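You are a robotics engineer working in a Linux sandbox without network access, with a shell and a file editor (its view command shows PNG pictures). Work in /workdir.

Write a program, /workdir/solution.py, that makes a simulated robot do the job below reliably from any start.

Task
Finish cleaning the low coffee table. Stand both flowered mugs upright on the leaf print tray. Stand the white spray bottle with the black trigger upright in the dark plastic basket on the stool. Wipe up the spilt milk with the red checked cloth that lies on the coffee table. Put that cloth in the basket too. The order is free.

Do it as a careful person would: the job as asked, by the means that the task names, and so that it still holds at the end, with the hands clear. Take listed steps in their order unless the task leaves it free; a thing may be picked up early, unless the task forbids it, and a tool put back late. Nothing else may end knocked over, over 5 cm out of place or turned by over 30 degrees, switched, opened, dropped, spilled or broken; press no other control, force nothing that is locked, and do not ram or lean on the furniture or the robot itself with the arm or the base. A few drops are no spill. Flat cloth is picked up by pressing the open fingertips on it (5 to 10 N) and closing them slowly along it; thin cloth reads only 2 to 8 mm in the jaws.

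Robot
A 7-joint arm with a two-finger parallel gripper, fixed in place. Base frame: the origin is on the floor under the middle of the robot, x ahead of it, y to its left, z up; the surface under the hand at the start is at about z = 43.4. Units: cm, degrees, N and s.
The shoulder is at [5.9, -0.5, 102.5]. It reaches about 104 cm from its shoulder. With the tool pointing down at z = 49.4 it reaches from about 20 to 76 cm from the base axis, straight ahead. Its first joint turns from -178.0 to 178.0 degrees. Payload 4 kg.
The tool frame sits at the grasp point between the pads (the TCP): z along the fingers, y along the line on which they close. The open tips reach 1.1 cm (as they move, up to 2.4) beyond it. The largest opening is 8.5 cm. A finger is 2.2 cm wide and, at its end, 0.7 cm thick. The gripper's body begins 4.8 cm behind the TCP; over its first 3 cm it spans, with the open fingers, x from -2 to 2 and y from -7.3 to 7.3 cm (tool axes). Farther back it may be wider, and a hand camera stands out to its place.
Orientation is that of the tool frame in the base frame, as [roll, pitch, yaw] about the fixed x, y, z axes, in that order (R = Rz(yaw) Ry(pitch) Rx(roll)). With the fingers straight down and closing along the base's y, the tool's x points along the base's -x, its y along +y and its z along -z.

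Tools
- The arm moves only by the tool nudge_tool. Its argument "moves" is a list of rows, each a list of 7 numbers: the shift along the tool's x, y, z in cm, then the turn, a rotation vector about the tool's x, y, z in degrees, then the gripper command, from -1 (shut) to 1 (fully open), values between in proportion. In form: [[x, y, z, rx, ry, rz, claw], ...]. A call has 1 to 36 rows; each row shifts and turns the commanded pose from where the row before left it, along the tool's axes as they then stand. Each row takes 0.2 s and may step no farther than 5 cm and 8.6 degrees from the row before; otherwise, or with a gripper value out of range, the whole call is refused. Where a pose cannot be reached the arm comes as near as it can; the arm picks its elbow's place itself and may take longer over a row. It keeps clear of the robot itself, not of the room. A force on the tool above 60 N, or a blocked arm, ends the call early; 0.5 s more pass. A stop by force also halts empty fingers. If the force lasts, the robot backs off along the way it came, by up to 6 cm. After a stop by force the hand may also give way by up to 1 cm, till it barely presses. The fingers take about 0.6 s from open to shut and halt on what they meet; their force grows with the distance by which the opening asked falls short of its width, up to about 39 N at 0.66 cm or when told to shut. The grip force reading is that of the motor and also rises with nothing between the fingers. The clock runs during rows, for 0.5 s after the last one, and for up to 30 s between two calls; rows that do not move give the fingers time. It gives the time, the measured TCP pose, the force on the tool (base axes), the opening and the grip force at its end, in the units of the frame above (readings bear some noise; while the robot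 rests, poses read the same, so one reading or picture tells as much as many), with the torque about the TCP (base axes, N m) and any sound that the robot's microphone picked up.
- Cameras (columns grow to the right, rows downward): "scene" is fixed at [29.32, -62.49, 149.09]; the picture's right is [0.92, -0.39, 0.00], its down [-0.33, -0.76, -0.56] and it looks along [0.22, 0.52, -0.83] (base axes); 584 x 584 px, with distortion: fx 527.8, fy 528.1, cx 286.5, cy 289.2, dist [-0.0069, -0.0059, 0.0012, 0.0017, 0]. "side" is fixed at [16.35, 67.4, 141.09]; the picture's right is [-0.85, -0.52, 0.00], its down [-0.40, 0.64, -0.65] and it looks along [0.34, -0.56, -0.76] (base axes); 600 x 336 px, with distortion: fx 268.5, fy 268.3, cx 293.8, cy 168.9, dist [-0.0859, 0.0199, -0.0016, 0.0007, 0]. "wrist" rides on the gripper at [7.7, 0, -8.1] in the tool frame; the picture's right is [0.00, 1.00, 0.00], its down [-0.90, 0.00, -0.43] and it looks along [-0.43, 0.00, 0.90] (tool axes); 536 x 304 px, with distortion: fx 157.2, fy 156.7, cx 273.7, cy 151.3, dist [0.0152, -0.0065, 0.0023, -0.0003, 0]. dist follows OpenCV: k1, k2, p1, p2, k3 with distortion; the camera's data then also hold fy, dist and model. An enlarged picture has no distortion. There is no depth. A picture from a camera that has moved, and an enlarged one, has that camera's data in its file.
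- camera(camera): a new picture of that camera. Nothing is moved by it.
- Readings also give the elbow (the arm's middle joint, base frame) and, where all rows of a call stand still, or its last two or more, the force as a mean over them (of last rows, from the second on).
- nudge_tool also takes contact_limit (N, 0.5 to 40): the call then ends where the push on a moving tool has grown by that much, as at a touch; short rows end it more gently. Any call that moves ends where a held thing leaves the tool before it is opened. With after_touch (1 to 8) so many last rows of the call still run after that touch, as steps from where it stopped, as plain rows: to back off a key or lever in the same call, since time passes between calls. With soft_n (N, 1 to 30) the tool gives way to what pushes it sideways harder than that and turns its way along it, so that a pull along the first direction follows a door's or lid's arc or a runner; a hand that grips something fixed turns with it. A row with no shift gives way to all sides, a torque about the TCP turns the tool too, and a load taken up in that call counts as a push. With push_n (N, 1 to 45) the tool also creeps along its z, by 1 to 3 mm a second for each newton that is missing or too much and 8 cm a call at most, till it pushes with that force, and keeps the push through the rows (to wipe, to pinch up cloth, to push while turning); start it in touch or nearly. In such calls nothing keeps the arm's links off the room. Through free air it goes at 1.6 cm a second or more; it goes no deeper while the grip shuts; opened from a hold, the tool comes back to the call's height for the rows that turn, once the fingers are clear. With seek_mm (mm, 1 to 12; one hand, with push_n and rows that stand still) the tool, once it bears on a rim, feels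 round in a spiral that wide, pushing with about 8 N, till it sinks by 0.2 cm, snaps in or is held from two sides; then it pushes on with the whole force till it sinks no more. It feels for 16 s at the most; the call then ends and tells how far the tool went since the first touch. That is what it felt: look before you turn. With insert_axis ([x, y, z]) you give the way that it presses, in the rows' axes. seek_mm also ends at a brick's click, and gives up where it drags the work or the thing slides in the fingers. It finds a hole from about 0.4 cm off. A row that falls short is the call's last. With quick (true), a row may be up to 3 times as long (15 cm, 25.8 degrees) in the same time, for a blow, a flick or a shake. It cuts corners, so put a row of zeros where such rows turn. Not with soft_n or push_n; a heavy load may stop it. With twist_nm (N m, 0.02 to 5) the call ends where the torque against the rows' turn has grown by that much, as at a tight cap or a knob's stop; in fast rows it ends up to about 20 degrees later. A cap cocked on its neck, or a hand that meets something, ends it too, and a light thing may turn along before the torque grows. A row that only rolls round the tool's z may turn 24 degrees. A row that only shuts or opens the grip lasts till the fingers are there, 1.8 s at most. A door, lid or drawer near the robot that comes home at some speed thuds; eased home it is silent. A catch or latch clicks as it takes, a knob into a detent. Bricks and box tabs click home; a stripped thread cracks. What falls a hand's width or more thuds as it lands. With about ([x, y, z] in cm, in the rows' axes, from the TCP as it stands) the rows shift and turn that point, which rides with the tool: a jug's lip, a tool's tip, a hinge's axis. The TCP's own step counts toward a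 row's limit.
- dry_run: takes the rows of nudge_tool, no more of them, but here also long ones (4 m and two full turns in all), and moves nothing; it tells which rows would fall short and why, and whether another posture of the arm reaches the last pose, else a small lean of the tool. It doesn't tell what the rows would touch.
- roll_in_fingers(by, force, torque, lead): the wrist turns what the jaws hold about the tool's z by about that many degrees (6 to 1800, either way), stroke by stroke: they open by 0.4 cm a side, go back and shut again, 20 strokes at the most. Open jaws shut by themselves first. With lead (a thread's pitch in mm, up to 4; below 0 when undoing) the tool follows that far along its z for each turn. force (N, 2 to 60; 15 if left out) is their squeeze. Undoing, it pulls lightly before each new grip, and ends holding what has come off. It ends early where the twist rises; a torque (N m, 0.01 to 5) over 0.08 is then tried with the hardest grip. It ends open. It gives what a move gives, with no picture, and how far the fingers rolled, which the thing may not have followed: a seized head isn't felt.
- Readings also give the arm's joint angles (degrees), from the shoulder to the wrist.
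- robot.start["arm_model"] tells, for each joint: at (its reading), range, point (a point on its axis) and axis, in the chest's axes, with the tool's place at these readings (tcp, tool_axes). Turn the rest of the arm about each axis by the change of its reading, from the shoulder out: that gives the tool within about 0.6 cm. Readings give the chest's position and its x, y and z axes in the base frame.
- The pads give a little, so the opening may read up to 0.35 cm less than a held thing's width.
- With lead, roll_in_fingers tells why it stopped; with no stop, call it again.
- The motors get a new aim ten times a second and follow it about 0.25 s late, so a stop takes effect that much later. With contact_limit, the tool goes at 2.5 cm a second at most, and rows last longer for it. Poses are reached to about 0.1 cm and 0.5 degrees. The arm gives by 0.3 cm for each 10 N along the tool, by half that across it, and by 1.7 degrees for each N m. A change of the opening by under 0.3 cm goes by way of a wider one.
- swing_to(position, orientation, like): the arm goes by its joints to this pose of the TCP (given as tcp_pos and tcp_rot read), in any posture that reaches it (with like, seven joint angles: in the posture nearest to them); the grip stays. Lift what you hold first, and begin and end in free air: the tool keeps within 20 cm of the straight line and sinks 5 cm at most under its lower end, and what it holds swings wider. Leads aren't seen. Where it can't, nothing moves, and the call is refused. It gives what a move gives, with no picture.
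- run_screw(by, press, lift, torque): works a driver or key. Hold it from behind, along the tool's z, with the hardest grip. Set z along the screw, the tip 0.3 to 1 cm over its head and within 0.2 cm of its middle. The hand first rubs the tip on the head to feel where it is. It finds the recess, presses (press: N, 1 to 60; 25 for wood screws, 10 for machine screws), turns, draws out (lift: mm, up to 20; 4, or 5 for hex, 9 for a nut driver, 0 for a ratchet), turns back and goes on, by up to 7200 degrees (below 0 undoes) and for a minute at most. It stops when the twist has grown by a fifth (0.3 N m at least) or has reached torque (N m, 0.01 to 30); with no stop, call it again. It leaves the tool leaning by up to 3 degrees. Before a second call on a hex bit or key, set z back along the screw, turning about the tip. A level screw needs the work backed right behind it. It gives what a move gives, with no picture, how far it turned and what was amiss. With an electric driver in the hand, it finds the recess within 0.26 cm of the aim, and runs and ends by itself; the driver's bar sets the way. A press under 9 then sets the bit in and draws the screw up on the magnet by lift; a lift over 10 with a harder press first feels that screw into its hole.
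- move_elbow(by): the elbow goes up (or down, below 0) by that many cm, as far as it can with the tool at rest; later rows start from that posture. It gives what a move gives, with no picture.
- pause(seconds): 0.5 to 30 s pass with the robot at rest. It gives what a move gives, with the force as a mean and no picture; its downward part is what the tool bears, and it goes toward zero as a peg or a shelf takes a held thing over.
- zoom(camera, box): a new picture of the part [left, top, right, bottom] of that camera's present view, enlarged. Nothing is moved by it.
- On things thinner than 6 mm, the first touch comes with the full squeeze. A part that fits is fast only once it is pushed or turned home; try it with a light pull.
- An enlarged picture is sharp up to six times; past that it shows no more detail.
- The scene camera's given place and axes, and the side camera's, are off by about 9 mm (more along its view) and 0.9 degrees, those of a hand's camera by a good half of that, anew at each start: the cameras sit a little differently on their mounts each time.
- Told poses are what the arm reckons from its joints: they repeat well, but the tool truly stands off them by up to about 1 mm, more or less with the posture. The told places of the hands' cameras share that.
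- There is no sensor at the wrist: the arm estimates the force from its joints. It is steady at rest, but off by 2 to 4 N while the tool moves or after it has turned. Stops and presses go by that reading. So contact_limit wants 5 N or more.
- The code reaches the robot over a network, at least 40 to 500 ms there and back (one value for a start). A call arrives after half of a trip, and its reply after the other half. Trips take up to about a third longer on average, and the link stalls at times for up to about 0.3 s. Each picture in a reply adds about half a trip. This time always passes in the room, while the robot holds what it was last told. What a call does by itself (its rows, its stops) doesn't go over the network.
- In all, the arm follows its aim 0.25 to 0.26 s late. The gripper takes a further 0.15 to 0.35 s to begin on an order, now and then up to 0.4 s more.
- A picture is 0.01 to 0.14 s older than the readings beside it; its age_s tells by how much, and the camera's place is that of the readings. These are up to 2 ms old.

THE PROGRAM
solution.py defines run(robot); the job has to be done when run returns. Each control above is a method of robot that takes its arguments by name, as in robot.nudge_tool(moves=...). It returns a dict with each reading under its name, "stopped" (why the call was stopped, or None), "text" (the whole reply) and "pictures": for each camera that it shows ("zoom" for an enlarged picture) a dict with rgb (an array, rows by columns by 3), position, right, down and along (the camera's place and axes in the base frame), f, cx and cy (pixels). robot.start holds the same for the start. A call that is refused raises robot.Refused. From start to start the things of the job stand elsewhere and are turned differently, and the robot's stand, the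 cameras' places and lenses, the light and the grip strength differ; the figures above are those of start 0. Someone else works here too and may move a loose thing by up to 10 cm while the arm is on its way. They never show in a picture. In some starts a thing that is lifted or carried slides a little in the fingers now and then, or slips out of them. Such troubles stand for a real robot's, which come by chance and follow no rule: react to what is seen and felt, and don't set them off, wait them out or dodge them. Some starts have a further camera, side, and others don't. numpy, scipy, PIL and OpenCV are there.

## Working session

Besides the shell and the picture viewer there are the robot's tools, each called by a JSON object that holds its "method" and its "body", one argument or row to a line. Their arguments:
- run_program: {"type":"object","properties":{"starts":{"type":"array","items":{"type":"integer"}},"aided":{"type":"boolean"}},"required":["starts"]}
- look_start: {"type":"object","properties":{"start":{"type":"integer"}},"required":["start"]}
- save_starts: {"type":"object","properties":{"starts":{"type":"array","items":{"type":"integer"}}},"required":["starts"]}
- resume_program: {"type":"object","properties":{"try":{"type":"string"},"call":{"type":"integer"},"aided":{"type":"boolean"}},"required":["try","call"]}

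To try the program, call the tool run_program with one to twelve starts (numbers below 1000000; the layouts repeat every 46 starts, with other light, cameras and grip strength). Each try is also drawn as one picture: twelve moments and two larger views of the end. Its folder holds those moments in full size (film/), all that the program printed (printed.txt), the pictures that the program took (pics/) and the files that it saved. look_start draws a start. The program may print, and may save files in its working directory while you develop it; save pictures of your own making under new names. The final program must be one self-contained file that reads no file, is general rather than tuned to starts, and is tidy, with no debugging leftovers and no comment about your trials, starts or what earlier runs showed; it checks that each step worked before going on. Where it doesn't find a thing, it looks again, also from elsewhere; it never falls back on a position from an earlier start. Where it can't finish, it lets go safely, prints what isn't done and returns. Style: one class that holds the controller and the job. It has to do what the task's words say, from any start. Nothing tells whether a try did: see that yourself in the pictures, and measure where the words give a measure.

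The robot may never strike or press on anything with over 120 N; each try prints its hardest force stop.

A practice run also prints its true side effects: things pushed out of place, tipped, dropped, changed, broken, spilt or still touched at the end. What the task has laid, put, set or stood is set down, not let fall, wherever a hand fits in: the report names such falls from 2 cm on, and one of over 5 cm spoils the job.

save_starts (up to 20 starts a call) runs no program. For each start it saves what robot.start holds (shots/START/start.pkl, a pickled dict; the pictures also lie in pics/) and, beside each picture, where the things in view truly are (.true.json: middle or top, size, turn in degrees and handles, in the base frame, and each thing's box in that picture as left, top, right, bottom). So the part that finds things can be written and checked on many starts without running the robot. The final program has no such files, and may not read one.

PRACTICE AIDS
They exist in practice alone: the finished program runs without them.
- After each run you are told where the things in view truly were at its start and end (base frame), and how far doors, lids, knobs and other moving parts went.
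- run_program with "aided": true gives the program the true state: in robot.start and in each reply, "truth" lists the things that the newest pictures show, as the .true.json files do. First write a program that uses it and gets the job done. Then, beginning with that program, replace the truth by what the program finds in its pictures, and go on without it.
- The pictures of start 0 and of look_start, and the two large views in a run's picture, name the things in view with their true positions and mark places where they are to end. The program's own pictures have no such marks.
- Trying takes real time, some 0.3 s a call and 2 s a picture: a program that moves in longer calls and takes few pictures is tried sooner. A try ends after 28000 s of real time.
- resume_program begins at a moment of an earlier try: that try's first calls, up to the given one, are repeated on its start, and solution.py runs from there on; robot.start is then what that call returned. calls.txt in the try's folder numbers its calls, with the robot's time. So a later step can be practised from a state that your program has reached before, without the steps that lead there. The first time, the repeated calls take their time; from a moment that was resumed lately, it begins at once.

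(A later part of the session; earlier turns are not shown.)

```bash
cd /workdir/dev; ls; cat build.sh; cat ed.py; wc -l src/*.py sol_041.py ../solution.py; sh build.sh final; diff sol_041.py ../solution.py
```

```text
a.png
b.png
base.py
build.sh
c1.py
c2.py
closemugs.pkl
common.py
ct.py
ed.py
err.pkl
fallen2.pkl
fv.py
gains.pkl
job_before_ctx5.py
lg.py
lib.py
lp.py
m1.py
m2.py
m3.py
m4.py
m5.py
m6.py
m7.py
m8.py
m9.py
mk.py
mkb.py
o1
o2
pv.py
rl.py
s0.png
s1.png
s2.png
s3.png
s4.png
s5.png
show.py
sol_019.py
sol_028.py
sol_031.py
sol_032.py
sol_038.py
sol_041.py
src
stow.pkl
stow2.pkl
surveys.pkl
t1.py
t2.py
t3.py
t4.py
t5.py
t6.py
t7.py
t8.py
v1.py
v10.py
v11.py
v12.py
v13.py
v2.py
v3.py
v4.py
v5.py
v6.py
v7.py
v8.py
v9.py
w1.py
w2.py
zs.py
zz.py
#!/bin/sh
# build.sh final | dev | expN
cd /workdir/dev/src
case $1 in
final) cat geom.py vision.py job.py > ../../solution.py;;
dev) cat geom.py vision.py job.py devlog.py devrun.py > ../../solution.py;;
*) cat geom.py vision.py job.py devlog.py devrun.py xb.py $1.py > ../../solution.py;;
esac
python3 -m py_compile ../../solution.py && wc -l ../../solution.py; rm -rf ../../__pycache__
def sub(f,a,b):
    f='/workdir/dev/src/'+f+'.py';s=open(f).read(); assert s.count(a)==1,(f,s.count(a),a); open(f,'w').write(s.replace(a,b))
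   169 src/aided.py
    34 src/devlog.py
    64 src/devrun.py
    27 src/exp1.py
    25 src/exp10.py
    21 src/exp11.py
    17 src/exp12.py
    36 src/exp13.py
    43 src/exp14.py
    45 src/exp15.py
    50 src/exp16.py
    49 src/exp17.py
    44 src/exp18.py
    39 src/exp19.py
    40 src/exp2.py
    33 src/exp20.py
    37 src/exp21.py
    39 src/exp22.py
    28 src/exp3.py
    23 src/exp4.py
    17 src/exp5.py
    27 src/exp6.py
    17 src/exp7.py
    30 src/exp8.py
    17 src/exp9.py
    17 src/expbase.py
   245 src/geom.py
   772 src/job.py
   422 src/vision.py
    33 src/xb.py
  1408 sol_041.py
  1537 ../solution.py
  5405 total
1439 ../../solution.py
53c53
< MOST_TUMBLES = 3
---
> MOST_TUMBLES, MOST_HEM_LIFTS = 3, 2
638a639,648
> def cloth_in_basket(view, basket):
>     """Whether the cloth shows in the shade of the basket, with none of it over the rim."""
>     cells = cells_round(basket.xy, 14, 0.4)
>     colours = cv2.GaussianBlur(sample(view, at_height(cells, BASKET_FLOOR_Z + 3))[0], (0, 0), 1.5)
>     reddish = (redness(colours) > 0.11) & (warmth(colours) > 0.2)
>     cloth = find_cloth([view], basket.xy, 20, BASKET_RIM_Z, 10.0)
>     over_rim = cloth and inset(cloth.points, basket, SHAPES["basket"].box).min() < 0.3
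>     return reddish[inset(cells, basket, BASKET_FLOOR) > 0].mean() > 0.1 and not over_rim
> 
> 
680a691
>         self.hem_lifts = 0
1028d1038
<         """Look whether the cloth lies in the basket, with none of it over the rim."""
1030,1031c1040,1046
<         cloth = find_cloth([self.look_at(self.basket, 6)], self.basket.xy, 20, BASKET_RIM_Z, 10.0)
<         return bool(cloth) and inset(cloth.points, self.basket, SHAPES["basket"].box).min() > 0.3
---
>         return cloth_in_basket(self.look_at(self.basket, 6), self.basket)
> 
>     def hem_at_tray(self):
>         """The point at which the cloth ends at the tray's rim, and so may be tucked under it; else None."""
>         gaps = KDTree(np.array(posts(self.tray))[:, :2]).query(self.cloth.points)[0]
>         lies_on_tray = inset(self.cloth.points, self.tray, TRAY_FLOOR).max() > 0
>         return self.cloth.points[gaps < 1.5].mean(0) if gaps.min() < 1.5 and not lies_on_tray else None
1257,1258c1272,1273
<     def pinch_cloth(self):
<         """Pinch up the cloth at its middle or, if the bottle may hang on it, at the side towards the milk."""
---
>     def pinch_cloth(self, towards=None):
>         """Pinch up the cloth at its middle, or at the side towards a point."""
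1263c1278
<             point = inner[norm(inner - (self.cloth if self.tie is None else self.spill).xy).argmin()]
---
>             point = inner[norm(inner - (self.cloth.xy if towards is None else towards)).argmin()]
1278a1294,1307
>     def free_hem(self):
>         """Draw the hem up from the tray's rim and lay it back, so that it can't drag the tray along."""
>         self.locate(self.tray)
>         self.locate_cloth()
>         while (hem := self.hem_at_tray()) is not None and self.hem_lifts < MOST_HEM_LIFTS:
>             self.pinch_cloth(hem)
>             self.hem_lifts += 1
>             out = np.r_[hem - self.aim[:2], 0, 0, 0, 0]
>             self.go([within_reach(raised(self.aim + share * out, TABLE_Z + up))
>                      for share, up in ((0.3, 7), (0.6, 13), (-0.8, 13), (-0.8, 4))], 4.5)
>             self.release()
>             self.opening = FULL_OPENING
>             self.locate_cloth()
> 
1316a1346,1347
>         if self.tie is not None and not self.wiped:
>             self.free_hem()
1324c1355
<                 self.pinch_cloth()
---
>                 self.pinch_cloth(None if self.tie is None else self.spill.xy)
```

```bash
cd /workdir/dev; cat src/geom.py
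```

```text
"""Clear the coffee table: mugs onto the tray, spray bottle into the basket,
milk wiped up with the cloth, cloth into the basket.

Lengths are in cm and angles in degrees, in the robot's base frame.
"""
import itertools
from contextlib import suppress
from types import SimpleNamespace

import cv2
import numpy as np
from scipy import ndimage
from scipy.spatial import KDTree
from scipy.spatial.transform import Rotation

# The things.
TABLE_Z = 43.4
FLOOR_COLOUR = np.array([162.0, 156.0, 131.0])
MUG_RADIUS, MUG_HEIGHT = 3.78, 8.5
HANDLE_TOP = ((4.6, 7.4), (5.2, 7.5), (5.8, 7.4), (6.4, 7.0), (6.9, 6.2))  # out from the mug's axis, and up
BOTTLE_RADIUS, BOTTLE_HEIGHT = 4.4, 21.6
TRAY_RIM_Z, TRAY_FLOOR_Z, TRAY_FLOOR = 45.0, 43.7, (13.5, 6.8)
BASKET_RIM_Z, BASKET_FLOOR_Z, BASKET_FLOOR, BASKET_LIP = 56.5, 45.3, (10.7, 7.3), 0.75

# Outlines from above. box: half length, half width and corner radius; rise: height over the
# thing's foot; contrast: paler (1) or darker (-1) than what is round it; step: grid of the
# search; filled: share of the inside that is white (if paler) or black (if darker).
SHAPES = {
    "tray": SimpleNamespace(box=(17.5, 10.0, 5.5), rise=1.6, contrast=1, step=0.7, filled=0.2),
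    "basket": SimpleNamespace(box=(13.0, 9.6, 3.2), rise=11.2, contrast=-1, step=0.7, filled=0.6),
    "mug": SimpleNamespace(box=(MUG_RADIUS,) * 3, rise=MUG_HEIGHT, contrast=1, step=0.25),
    "bottle": SimpleNamespace(box=(3.9,) * 3, rise=10.0, contrast=1, step=0.4),
    "stand": SimpleNamespace(box=(12.5, 17.5, 0.5), rise=74.5),
}

# Grasps. rise: height over the thing's foot; width: what the fingers then read; opening: how wide
# they come and go; and the turns of the thing against the hand's heading, the leans and the tilts that serve.
GRIPS = {
    "mug": SimpleNamespace(rise=5.7, width=7.3, opening=8.5, turns=(-50, -30, -15, 0, 15, 30, 50),
                           leans=range(0, 46, 5), tilts=(0,)),
    "bottle": SimpleNamespace(rise=20.4, width=2.1, opening=8.0, turns=(-40, -28, -15, 0, 15, 28, 40),
                              leans=range(0, 51, 10), tilts=range(-15, 16, 3)),
    "cloth": SimpleNamespace(rise=2.5, width=0.1, opening=3.0),
}
# The least and the greatest lean at which the hand can stand a mug on the table.
STANDING_LEANS = (-46, 68)
# Radius of the view that a held thing hides, and the height of its top over the fingers.
BULK = {"mug": (4.2, 3.0), "bottle": (4.8, -8.0), "cloth": (6.0, -3.0)}
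# Gap under a carried thing, which may have slid down in the fingers.
HEADROOM = 5.5
TRAIL_Z = 114.0
TUMBLE_WRIST_Z = 116.0
MOST_TUMBLES, MOST_HEM_LIFTS = 3, 2

# The arm and the hand.
SHOULDER = np.array([6.0, 0.0, 102.5])
HAND_LENGTH = 31.0
WRIST_NEAR, WRIST_FAR = 26.0, 72.6
FULL_OPENING = 8.5
STAND = SimpleNamespace(kind="stand", xy=np.array([4.2, 5.2]), yaw=0.0, z=0.0)
UP = np.array([0.0, 0.0, 1.0])


# ---------------------------------------------------------------- geometry

def changed(record, **fields):
    return SimpleNamespace(**{**vars(record), **fields})


def wrap(angle):
    return (angle + 180.0) % 360.0 - 180.0


def unit(angle):
    """Level unit vector(s) of a direction."""
    angle = np.radians(angle)
    return np.stack([np.cos(angle), np.sin(angle)], -1)


def bearing(vector):
    return float(np.degrees(np.arctan2(vector[1], vector[0])))


def norm(vectors):
    return np.linalg.norm(vectors, axis=-1)


def turned(points, angle):
    """Level points turned about the origin."""
    cos, sin = unit(angle)
    return np.asarray(points, float) @ np.array([[cos, sin], [-sin, cos]])


def at_height(points, z):
    points = np.asarray(points, float)[..., :2]
    return np.concatenate([points, np.broadcast_to(z, points.shape[:-1])[..., None]], -1)


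def inset(points, thing, half):
    """How far points lie inside a rectangle of these half sizes round a thing."""
    return (np.asarray(half[:2]) - abs(turned(np.asarray(points)[..., :2] - thing.xy, -thing.yaw))).min(-1)


def polar(point):
    """Distance and bearing of a point as seen from the shoulder."""
    offset = np.asarray(point)[:2] - SHOULDER[:2]
    return float(norm(offset)), bearing(offset)


def from_polar(distance, angle):
    return SHOULDER[:2] + distance * unit(angle)


def pose(point, heading, lean=0.0, tilt=0.0):
    """A hand pose. The camera side faces `heading`; from straight down, the
    fingers swing that way by `lean` and sideways by `tilt`."""
    return np.array([*point, heading, lean, tilt], float)


def axes(hand):
    """Rotation matrix of a hand pose."""
    heading, lean, tilt = hand[3:]
    return Rotation.from_euler("ZXY", [heading, 180.0 + tilt, lean], degrees=True).as_matrix()


def pose_of(point, matrix):
    heading, tilt, lean = Rotation.from_matrix(matrix * [1, -1, -1]).as_euler("ZXY", degrees=True)
    return pose(point, heading, -lean, tilt)


def raised(hand, z):
    return np.r_[hand[:2], z, hand[3:]]


def wrist_of(hand):
    return hand[:3] - HAND_LENGTH * axes(hand)[:, 2]


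def twist(hand):
    """Heading of the hand against the direction in which the arm stretches."""
    return wrap(hand[3] - polar(hand)[1])


def strain(hand):
    """How awkward a pose is for the arm; infinite when out of reach."""
    wrist = wrist_of(hand)
    stretch = norm(wrist - SHOULDER)
    if not WRIST_NEAR < stretch < WRIST_FAR or polar(wrist)[0] < 22 or abs(twist(hand)) > 125:
        return np.inf
    return (twist(hand) / 70) ** 2 + 0.4 * max(0.0, stretch - 70) + 0.4 * max(0.0, 30 - stretch)


def within_reach(hand):
    """The pose, shifted along the arm if the wrist could not get there."""
    hand = hand.copy()
    offset = wrist_of(hand) - SHOULDER
    stretch = np.clip(norm(offset), WRIST_NEAR, WRIST_FAR)
    level = np.sqrt(max(stretch ** 2 - offset[2] ** 2, 1.0))
    hand[:2] += offset[:2] * (level / norm(offset[:2]) - 1)
    return hand


def arc(start, end):
    """Poses along a way that bends round the robot."""
    first, last = (np.array([*polar(h), h[2], twist(h), h[4], h[5]]) for h in (start, end))
    steps = np.linspace(first, last, 25)[1:-1]
    wide = np.minimum(*(end[0] + 0.5 * abs(steps[:, 1] - end[1]) for end in (first, last)))
    steps[:, 0] = np.maximum(steps[:, 0], np.minimum(wide, 38.0))
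    way = [within_reach(pose([*from_polar(distance, angle), z], angle + turn, lean, tilt))
           for distance, angle, z, turn, lean, tilt in steps]
    return [start, *way, end]


def timed(way, speed):
    """A way as poses 0.2 s apart; a fast one starts and ends softly."""
    way = np.array(way)
    way[:, 3] = np.unwrap(way[:, 3], period=360)
    legs = np.diff(way, axis=0)
    run = np.r_[0, np.cumsum(np.maximum(norm(legs[:, :3]) / speed, norm(legs[:, 3:]) / 34) / 0.2 + 1e-9)]
    steps = np.convolve(np.ones(int(np.ceil(run[-1]))), np.ones(1 if speed < 5 else 3))
    marks = np.r_[0, np.cumsum(steps)] / steps.sum() * run[-1]
    return np.stack([np.interp(marks, run, column) for column in way.T], -1)


def hand_balls(opening):
    """Balls (x, y, z, radius) in the tool frame that cover the hand."""
    side = [(0, opening / 2 + 0.3, 0.5, 1.1), (0, opening / 2 + 0.6, -1.5, 1.3),
            (0, opening / 2 + 1.3, -3.5, 1.6), (0, 3.2 + opening / 4, -6.6, 2.1),
            (0, 4.0, -9.0, 2.4), (5.5, 2.8, -16.0, 2.6)]
    middle = [(0, 0, -9.5, 4.0), (0, 0, -14, 4.6), (0, 0, -20, 4.8), (0, 0, -26, 4.8), (0, 0, -32, 5.5),
              (8.3, 0, -9.3, 3.2), (-5.5, 0, -13.0, 3.0)]
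    return np.array(side + [(x, -y, z, r) for x, y, z, r in side] + middle)


def posts(thing):
    """Upright cylinders (x, y, radius, top) that cover a thing."""
    if thing.kind in ("tray", "basket", "stand"):
        shape = SHAPES[thing.kind]
        points, normals = rounded_box(*shape.box, 1.5)
        return [(*point, 0.6, thing.z + shape.rise) for point in thing.xy + turned(points - 0.4 * normals, thing.yaw)]
    parts = {"mug": [(0, MUG_RADIUS, MUG_HEIGHT), (4.8, 0.9, 7.8), (6.7, 0.9, 7.6)],
             "bottle": [(0, BOTTLE_RADIUS, 12.5), (-2.2, 1.4, BOTTLE_HEIGHT), (0, 1.7, BOTTLE_HEIGHT),
                        (2.8, 1.3, BOTTLE_HEIGHT), (5.2, 1.3, BOTTLE_HEIGHT)]}[thing.kind]
    return [(*(thing.xy + out * unit(thing.yaw)), radius, thing.z + top) for out, radius, top in parts]


def clearance(hand, opening, obstacles):
    """Smallest gap between the hand and a list of posts."""
    if not len(obstacles):
        return np.inf
    balls, obstacles = hand_balls(opening), np.asarray(obstacles)
    centres = hand[:3] + balls[:, :3] @ axes(hand).T
    beside = norm(centres[:, None, :2] - obstacles[:, :2]) - obstacles[:, 2]
    above = centres[:, None, 2] - obstacles[:, 3]
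    return float((np.hypot(beside.clip(0), above.clip(0)) - balls[:, 3:]).min())


def over_stand(hand):
    """Cost of a pose that is close over the robot's own stand."""
    return 3.0 * max(0.0, 9.0 + inset(hand, STAND, SHAPES["stand"].box))


def held_turn(thing, grasp):
    """Direction of a thing against the hand that holds it; the pads turn the bottle's head square."""
    turn = wrap(thing.yaw - grasp[3])
    return 180.0 * round(turn / 180) if thing.kind == "bottle" else turn


def crowding(gap):
    """Cost of passing something with this gap."""
    return 2.0 * max(0.0, 2.0 - gap) ** 2 + (30.0 if gap < 0.3 else 0.0)


def rounded_box(half_length, half_width, corner, spacing):
    """Evenly spaced points and outward normals round a rounded rectangle."""
    angles = np.concatenate([np.linspace(q, q + 90, 16) for q in (0, 90, 180, 270)])
    signs = np.repeat([(1, 1), (-1, 1), (-1, -1), (1, -1)], 16, 0)
    normals = unit(angles)
    ring = np.hstack([signs * (half_length - corner, half_width - corner) + corner * normals, normals])
    ring = np.vstack([ring, ring[:1]])
    run = np.r_[0, np.cumsum(norm(np.diff(ring[:, :2], axis=0)))]
    marks = np.linspace(0, run[-1], int(run[-1] / spacing), endpoint=False)
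    ring = np.stack([np.interp(marks, run, column) for column in ring.T], -1)
    return ring[:, :2], ring[:, 2:]
```

```bash
cd /workdir/dev; sed -n 1,400p src/job.py
```

```text
# ---------------------------------------------------------------- the robot at work

class TableCleaner:
    """Moves the arm, looks through the hand's camera and does the job.

    A step that doesn't work raises RuntimeError; `attempt` then frees the hand and tries again.
    """

    def __init__(self, robot):
        self.robot = robot
        self.reading = robot.start
        self.aim = self.measured()
        self.opening = FULL_OPENING
        self.load = None
        self.gains, self.camera_shift = np.ones(3, np.float32), np.zeros(3)
        view = self.look()
        self.camera = changed(view, eye=(view.eye - self.aim[:3]) @ axes(self.aim), axes=axes(self.aim).T @ view.axes)
        self.table = self.tray = self.basket = self.bottle = self.cloth = self.spill = None
        self.mugs = []
        self.tie = None  # the side of the bottle, counted from its nozzle, on which the cloth is caught
        self.dropped = None
        self.hem_lifts = 0
        self.wiped = False

    # -- moving

    def measured(self):
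        matrix = Rotation.from_euler("xyz", self.reading["tcp_rot"], degrees=True).as_matrix()
        return pose_of(self.reading["tcp_pos"], matrix)

    def rows(self, way):
        """The rows that lead from each pose to the next."""
        claw = 2 * self.opening / FULL_OPENING - 1
        return [np.r_[(end[:3] - start[:3]) @ axes(start),
                      Rotation.from_matrix(axes(start).T @ axes(end)).as_rotvec(degrees=True), claw].round(5).tolist()
                for start, end in zip(way, way[1:])]

    def send(self, rows, **options):
        """Run rows until they end or are stopped."""
        for first in range(0, len(rows), 36):
            self.reading = self.robot.nudge_tool(moves=rows[first:first + 36], **options)
            if self.load and ("left the tool" in self.reading["text"]
                              or self.reading["gripper_width"] < self.load.grip.width / 2):
                self.aim, self.dropped = self.measured(), self.load.thing
                self.unload()
                raise RuntimeError(f"the {self.dropped.kind} slipped out of the fingers")
            if self.reading["stopped"]:
                break

    def follow(self, way, speed, **options):
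        """Move through poses at a speed in cm/s; tell whether the hand got to the last."""
        way = timed([self.aim, *way], speed)
        self.send(self.rows(way), **options)
        miss = self.measured() - way[-1]
        miss[3:] = wrap(miss[3:])
        arrived = not self.reading["stopped"] and norm(miss[:3]) < 1.5 and norm(miss[3:]) < 4
        self.aim = way[-1] + miss * (0.25 if arrived and "push_n" not in options else 1.0)
        return arrived

    def go(self, way, speed=12.0):
        if not self.follow(way, speed):
            raise RuntimeError("the hand was held up on its way")

    def feel_way(self, goal):
        """Move slowly to a pose, stopping at a touch; tell whether the way was free."""
        return any(self.follow([goal], 2.5, contact_limit=12) for _ in range(2))

    def touch_down(self, z):
        """Lower the hand till it or its load bears on something, which is expected at height z."""
        goal = raised(self.aim, z - 1.5)
        if self.aim[2] > z + HEADROOM + 0.2 and not self.feel_way(raised(goal, z + HEADROOM)):
            raise RuntimeError("something is in the way under the hand")
        for limit in (7, 9, 9, 9, 11):
            before = self.aim[2]
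            if self.follow([goal], 1.3, contact_limit=limit):
                break
            if self.aim[2] < z + 0.4 or (limit > 7 and before - self.aim[2] < 0.3):
                return
        raise RuntimeError("nothing is felt under the hand")

    def can_follow(self, way):
        way = timed([self.aim, *way], 25.0)
        way = way[np.unique(np.linspace(0, len(way) - 1, 36).round().astype(int))]
        return "fall short" not in self.robot.dry_run(moves=self.rows(way))["text"]

    def standing(self):
        """The known things that stand in the hand's way."""
        things = [*self.mugs, self.bottle, self.tray, self.basket]
        return [thing for thing in things if thing and not (self.load and thing is self.load.thing)]

    def obstacles(self, but=None):
        return np.array([post for thing in [STAND, *self.standing()] if thing is not but for post in posts(thing)])

    def clear_height(self, track):
        """The height at which the hand and its load pass over all that stands near a track."""
        tops = [top for thing in self.standing() for x, y, radius, top in posts(thing)
                if norm(np.asarray(track)[:, :2] - (x, y)).min() < radius + 16]
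        return max([TRAY_RIM_Z, *tops]) + HEADROOM + (self.load.hang if self.load else 0.5)

    def way_to(self, goal):
        z = self.clear_height(arc(self.aim, goal))
        return [*arc(*(within_reach(raised(end, max(z, end[2]))) for end in (self.aim, goal))), goal]

    def travel(self, goal):
        *over, goal = self.way_to(goal)
        speed = 15.0 if self.load else 24.0
        if over[-1][2] < goal[2] + 1:
            self.go([*over, goal], speed)
        else:
            self.go(over, speed)
            self.go([goal])

    def best_of(self, options, way):
        """Of (cost, pose) pairs, the cheapest pose whose way the arm can follow."""
        joints = self.reading["joint angles"]
        if not self.load and (abs(joints[2]) > 60 or abs(joints[4]) > 90):
            self.swing_out()
        tried = []
        for cost, hand in sorted(options, key=lambda option: option[0]):
            if cost == np.inf or len(tried) == 25:
                break
            if all(norm(wrap(hand - other)) > 9 for other in tried):
                if self.can_follow(way(hand)):
                    return hand
                tried.append(hand)
        raise RuntimeError("the arm can't get there")

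    def swing_out(self):
        """Take up the posture with the elbow up and the camera on the far side of the hand."""
        if self.aim[2] < 79:
            self.follow([within_reach(raised(self.aim, 80))], 15.0)
        angle = polar(self.aim)[1]
        for distance in (55, 50, 60):
            hand = pose([*from_polar(distance, angle), 92], angle, 15)
            with suppress(self.robot.Refused):
                self.reading = self.robot.swing_to(
                    position=hand[:3].tolist(), like=[angle, 29, 0, 94, 0, 42, 0],
                    orientation=Rotation.from_matrix(axes(hand)).as_euler("xyz", degrees=True).tolist())
                self.aim = self.measured() if self.reading["stopped"] else hand
                break

    def grip(self, opening, steps=1, **options):
        """Bring the fingers to an opening; gives the width at which they halt."""
        rows = []
        for self.opening in [*np.linspace(self.opening, opening, steps + 1)[1:], opening, opening]:
            rows += self.rows([self.aim, self.aim])
        self.send(rows, **options)
        return self.reading["gripper_width"]

    def unload(self):
        """Note that the load is now where the hand is."""
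        thing = self.load.thing
        thing.xy, thing.z = self.aim[:2].copy(), self.ground(self.aim)
        thing.yaw = self.aim[3] + held_turn(thing, self.load.grasp)
        self.load = None

    def release(self):
        """Open the fingers and take the hand back and up."""
        opening, self.dropped = self.load.grip.opening, None
        self.unload()
        self.opening = max(self.reading["gripper_width"] - 0.7, 0.0)
        self.grip(opening, 4)
        back = self.aim - np.r_[axes(self.aim)[:, 2], 0, 0, 0] * (7.0 if abs(self.aim[4]) > 55 else 0.0)
        self.go([within_reach(back), within_reach(raised(back, self.aim[2] + 8))], 8.0)

    # -- looking

    def look(self, centre=None, radius=None):
        """A view from the hand, enlarged round a point if one is given."""
        hand, box = self.measured(), None
        if centre is not None:
            ring = at_height(centre[:2] + radius * unit(np.arange(0, 360, 30)), centre[2])
            pixels = project(self.camera, (ring - hand[:3]) @ axes(hand)).clip(0, self.camera.free.shape[::-1])
            if 40 < np.ptp(pixels, axis=0).min() < 240:
                box = [*map(int, pixels.min(0)), *map(int, pixels.max(0))]
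        reply = self.robot.zoom(camera="wrist", box=box) if box else self.robot.camera(camera="wrist")
        view = view_of(reply["pictures"]["zoom" if box else "wrist"], hand, self.reading["gripper_width"])
        view.colours *= self.gains
        view.eye += view.axes @ self.camera_shift
        if self.load:
            radius, top = BULK[self.load.thing.kind]
            ring = hand[:2] + radius * unit(np.arange(0, 360, 20))
            hide(view, np.vstack([at_height(ring, hand[2] - self.load.hang), at_height(ring, hand[2] + top)]))
        return view

    def look_at(self, thing, margin):
        shape = SHAPES[thing.kind]
        return self.look(at_height(thing.xy, thing.z + shape.rise), shape.box[0] + margin)

    def hover(self, point, z):
        """Bring the camera to height z over a point, or short of it to look past a load."""
        distance, angle = polar(point)
        options = []
        for heading in angle + np.arange(-100, 101, 20):
            for lean in [self.load.grasp[4]] if self.load else range(0, 41, 8):
                short = 34 * np.tan(np.radians(0.75 * lean + 4)) if self.load else 0.0
                for out in (0, 3, 6, 10, 15, -3, -6, -10, -15, -22, -30):
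                    hand = pose([*(from_polar(distance + out, angle) - short * unit(heading)), z], heading, lean)
                    hand[:3] -= axes(hand) @ self.camera.eye
                    cost = abs(out) + 0.15 * abs(lean - 12) + 0.05 * abs(heading - angle)
                    options.append((cost + strain(hand) + over_stand(hand), hand))
        self.go_over(options)

    def go_over(self, options):
        """Go to the best of (cost, pose) pairs, or as much higher as the things round it call for."""
        self.go(self.way_to(self.best_of(options, lambda hand: self.way_to(hand)[:-1]))[:-1],
                15.0 if self.load else 24.0)

    def sweep(self, distance=55.0, turn=0.0):
        """Views of everything within reach, from stops along an arc."""
        self.swing_out()
        views = []
        for angle in np.linspace(-81, 81, 7) * (1 if self.aim[1] < 0 else -1):
            self.travel(pose([*from_polar(distance, angle), 92], angle + turn, 15))
            views.append(self.look())
        return views

    def guesses(self, views, kind):
        """Where views of the whole place suggest things of a kind, the likeliest first."""
        if kind == "basket":
            found = candidates(views, kind, BASKET_FLOOR_Z, np.array([30.0, 0.0]), 90, 6)
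            return [thing for thing in found if polar(thing.xy)[0] > 30 and thing.score > 0.25]
        found = candidates(views, kind, TABLE_Z, self.table.xy, 65, 6)
        return [thing for thing in found if inset(thing.xy, self.table, self.table.half) > 0 and thing.score > 0.25]

    def recognise(self, thing, views):
        """Bring what is known of a thing up to date from views; tell whether they show it upright."""
        found = sightings(views, thing, 14.0)
        if thing.kind == "mug":
            others = [other for other in self.mugs if other is not thing]
            found = [mug for mug in found if all(norm(mug.xy - other.xy) > 4 for other in others)]
            found.sort(key=lambda mug: norm(mug.xy - thing.xy))
        if found and (not self.load or has_moved(found[0], thing)):
            vars(thing).update(vars(found[0]))
        return bool(found)

    def inspect(self, thing, aside=(0.0, 0.0)):
        """Look at a thing from above; tell whether it is there."""
        for _ in range(3):
            over = thing.xy + aside
            if thing.kind in GRIPS:
                thing.z = self.ground(thing.xy)
            self.hover(over, 82.0 if thing.kind == "mug" else 90.0)
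            if not self.recognise(thing, [self.look_at(thing, 10)]):
                return False
            if norm(thing.xy - over) < 4:
                break
            aside = (0.0, 0.0)
        return True

    def locate(self, thing):
        """Find a thing again: where it was, from the sides, and at last anywhere."""
        if thing.kind == "mug" and thing is self.dropped:
            self.right_mug(thing)
        if any(self.inspect(thing, aside) for aside in ((0, 0), (0, 9), (0, -9))):
            return
        known = thing.xy
        for guess in [] if self.load else self.guesses(self.sweep(), thing.kind)[:3]:
            thing.xy, thing.yaw = guess.xy, guess.yaw
            if self.inspect(thing):
                return
        thing.xy, self.dropped = known, self.dropped or thing
        raise RuntimeError(f"no upright {thing.kind} is in sight")

    def glance(self, thing):
        """The thing as it shows from where the hand is; None unless it is seen to be in its known place."""
        seen = fitted(thing, [self.look_at(thing, 4)])
        return seen if seen.weaker_support > 0.4 and not has_moved(seen, thing) else None

    def calibrate(self, mug):
        """Measure where the camera sits by looking at a mug with the hand turned three ways."""
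        views = []
        for turn in (-80, 0, 80):
            distance, angle = polar(mug.xy)
            hand = pose([*from_polar(np.clip(distance, 42, 68), angle), 82], angle + turn, 10)
            hand[:3] -= axes(hand) @ self.camera.eye
            self.follow(self.way_to(hand), 24.0)
            views.append(self.look_at(mug, 6))
        shift = camera_shift(views, mug)
        if shift is not None:
            self.camera_shift += shift
        return shift is not None

    def survey(self):
        """Find the table and all the things, looking again from elsewhere while one is missing."""
        for distance, turn in ((55, 0), (62, 45), (46, -45)):
            views = self.sweep(distance, turn)
            gains = colour_gains(views)
            self.gains, views = self.gains * gains, [changed(view, colours=view.colours * gains) for view in views]
            self.table = self.table or find_table(views)
            if not self.table:
                continue
            mugs = self.guesses(views, "mug")
            if not self.camera_shift.any():
                any(self.calibrate(mug) for mug in 2 * sorted(mugs[:2], key=lambda mug: abs(polar(mug.xy)[0] - 55)))
            for mug in mugs:
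                if len(self.mugs) < 2 and self.inspect(mug):
                    self.mugs.append(changed(mug, lifts=0))
            for kind in ("tray", "bottle", "basket"):
                if not getattr(self, kind):
                    setattr(self, kind, next(filter(self.inspect, self.guesses(views, kind)[:3]), None))
            self.cloth = self.cloth or find_cloth(views, self.table.xy, 65)
            self.spill = self.spill or find_spill(views, self.table, self.standing())
            if len(self.standing()) == 5 and self.cloth and self.spill:
                self.locate_cloth()
                if self.touches_cloth(self.bottle):
                    self.tie = bearing(self.cloth.xy - self.bottle.xy) - self.bottle.yaw
                return
        raise RuntimeError("not all the things of the job are in sight")

    def locate_cloth(self):
        """Find the cloth on the table again: where it was, else anywhere."""
        self.hover(self.cloth.xy, 90.0)
        found = find_cloth([self.look(at_height(self.cloth.xy, TABLE_Z), 27)], self.cloth.xy, 30)
        found = found or find_cloth(self.sweep(), self.table.xy, 80)
        if not found or inset(found.xy, self.table, self.table.half) < 0:
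            raise RuntimeError("the cloth isn't on the table")
        vars(self.cloth).update(vars(found))

    def views_round(self, centre, turns, z):
        """Slanting views of a point of the table from height z, with the hand turned these ways as far as it can be."""
        views, angle = [], polar(centre)[1]
        for wish in turns:
            options = []
            for turn, lean in itertools.product(range(-120, 121, 10), (20, 28, 36)):
                hand = pose([*(centre - 20 * unit(angle + turn)), z], angle + turn, lean)
                wrong_side = turn * np.sign(wish) < min(abs(wish), 20)
                cost = 0.06 * abs(turn - wish) + 0.05 * abs(lean - 28) + 20 * wrong_side
                options.append((cost + strain(hand) + over_stand(hand), hand))
            self.go_over(options)
            views.append(self.look(at_height(centre, TABLE_Z + 2), 15))
        return views

    def milk_left(self):
        """The milk that lies round the place of the spill, seen from two sides."""
        return find_milk(self.views_round(self.spill.xy, (-40, 40), 76), self.spill.xy, 15, self.table, self.standing())

    # -- judging

    def ground(self, point):
        """Height of what a thing at this point stands on."""
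        for holder, z in ((self.basket, BASKET_FLOOR_Z), (self.tray, TRAY_FLOOR_Z)):
            if holder and inset(point, holder, SHAPES[holder.kind].box) > 0:
                return z
        return TABLE_Z

    def home(self, thing):
        return self.tray if thing.kind == "mug" else self.basket

    def is_home(self, thing):
        return inset(thing.xy, self.home(thing), TRAY_FLOOR if thing.kind == "mug" else BASKET_FLOOR) > 3.4

    def touches_cloth(self, thing, gap=0.8):
        parts = posts(thing)[:1] if thing.kind == "bottle" else posts(thing)
        return any(norm(self.cloth.points - (x, y)).min() < radius + gap for x, y, radius, _ in parts)

    def free_spot(self, near, room, reach=(42, 62), taken=()):
        """A point of the table with room round it, at a distance within `reach`, and as near as may be."""
        points = cells_round(self.table.xy, 60, 2).reshape(-1, 2)
        taken = KDTree(np.vstack([self.obstacles()[:, :2], self.tray.xy, self.spill.points, *taken]))
        gap = np.minimum(inset(points, self.table, self.table.half), taken.query(points)[0])
        distance = norm(points - SHOULDER[:2])
        costs = (room - gap).clip(0) + abs(distance - distance.clip(*reach)) + 0.1 * norm(points - near)
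        return points[costs.argmin()]

    def cloth_on_table(self):
        return [self.cloth.points] if self.ground(self.cloth.xy) == TABLE_Z else []

    def cloth_is_stowed(self):
        self.locate(self.basket)
        return cloth_in_basket(self.look_at(self.basket, 6), self.basket)

    def hem_at_tray(self):
        """The point at which the cloth ends at the tray's rim, and so may be tucked under it; else None."""
        gaps = KDTree(np.array(posts(self.tray))[:, :2]).query(self.cloth.points)[0]
        lies_on_tray = inset(self.cloth.points, self.tray, TRAY_FLOOR).max() > 0
        return self.cloth.points[gaps < 1.5].mean(0) if gaps.min() < 1.5 and not lies_on_tray else None

    # -- mugs and bottle

    def trail_of(self, thing):
        return self.tie if thing is self.bottle else None

    def carrying_height(self, thing):
        """Height of the hand from which it lowers a thing into its place."""
        if self.trail_of(thing) is not None:
            return TRAIL_Z
        return (TRAY_FLOOR_Z + MUG_HEIGHT if thing.kind == "mug" else BASKET_RIM_Z) + GRIPS[thing.kind].rise + HEADROOM

    def places(self, thing, grasp):
        """(cost, pose) pairs for setting a thing down at home, with its handle or nozzle out of the way."""
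        home, mug, trail = self.home(thing), thing.kind == "mug", self.trail_of(thing)
        grip, obstacles, options = GRIPS[thing.kind], self.obstacles(but=thing), []
        for side in (home.yaw, home.yaw + 180):
            point = at_height(home.xy + (6.3 if mug else 5.0) * unit(side), self.ground(home.xy) + grip.rise)
            if mug and any(norm(other.xy - point[:2]) < 9 for other in self.mugs if other is not thing):
                continue
            for heading in polar(point)[1] + np.arange(-120, 121, 10):
```

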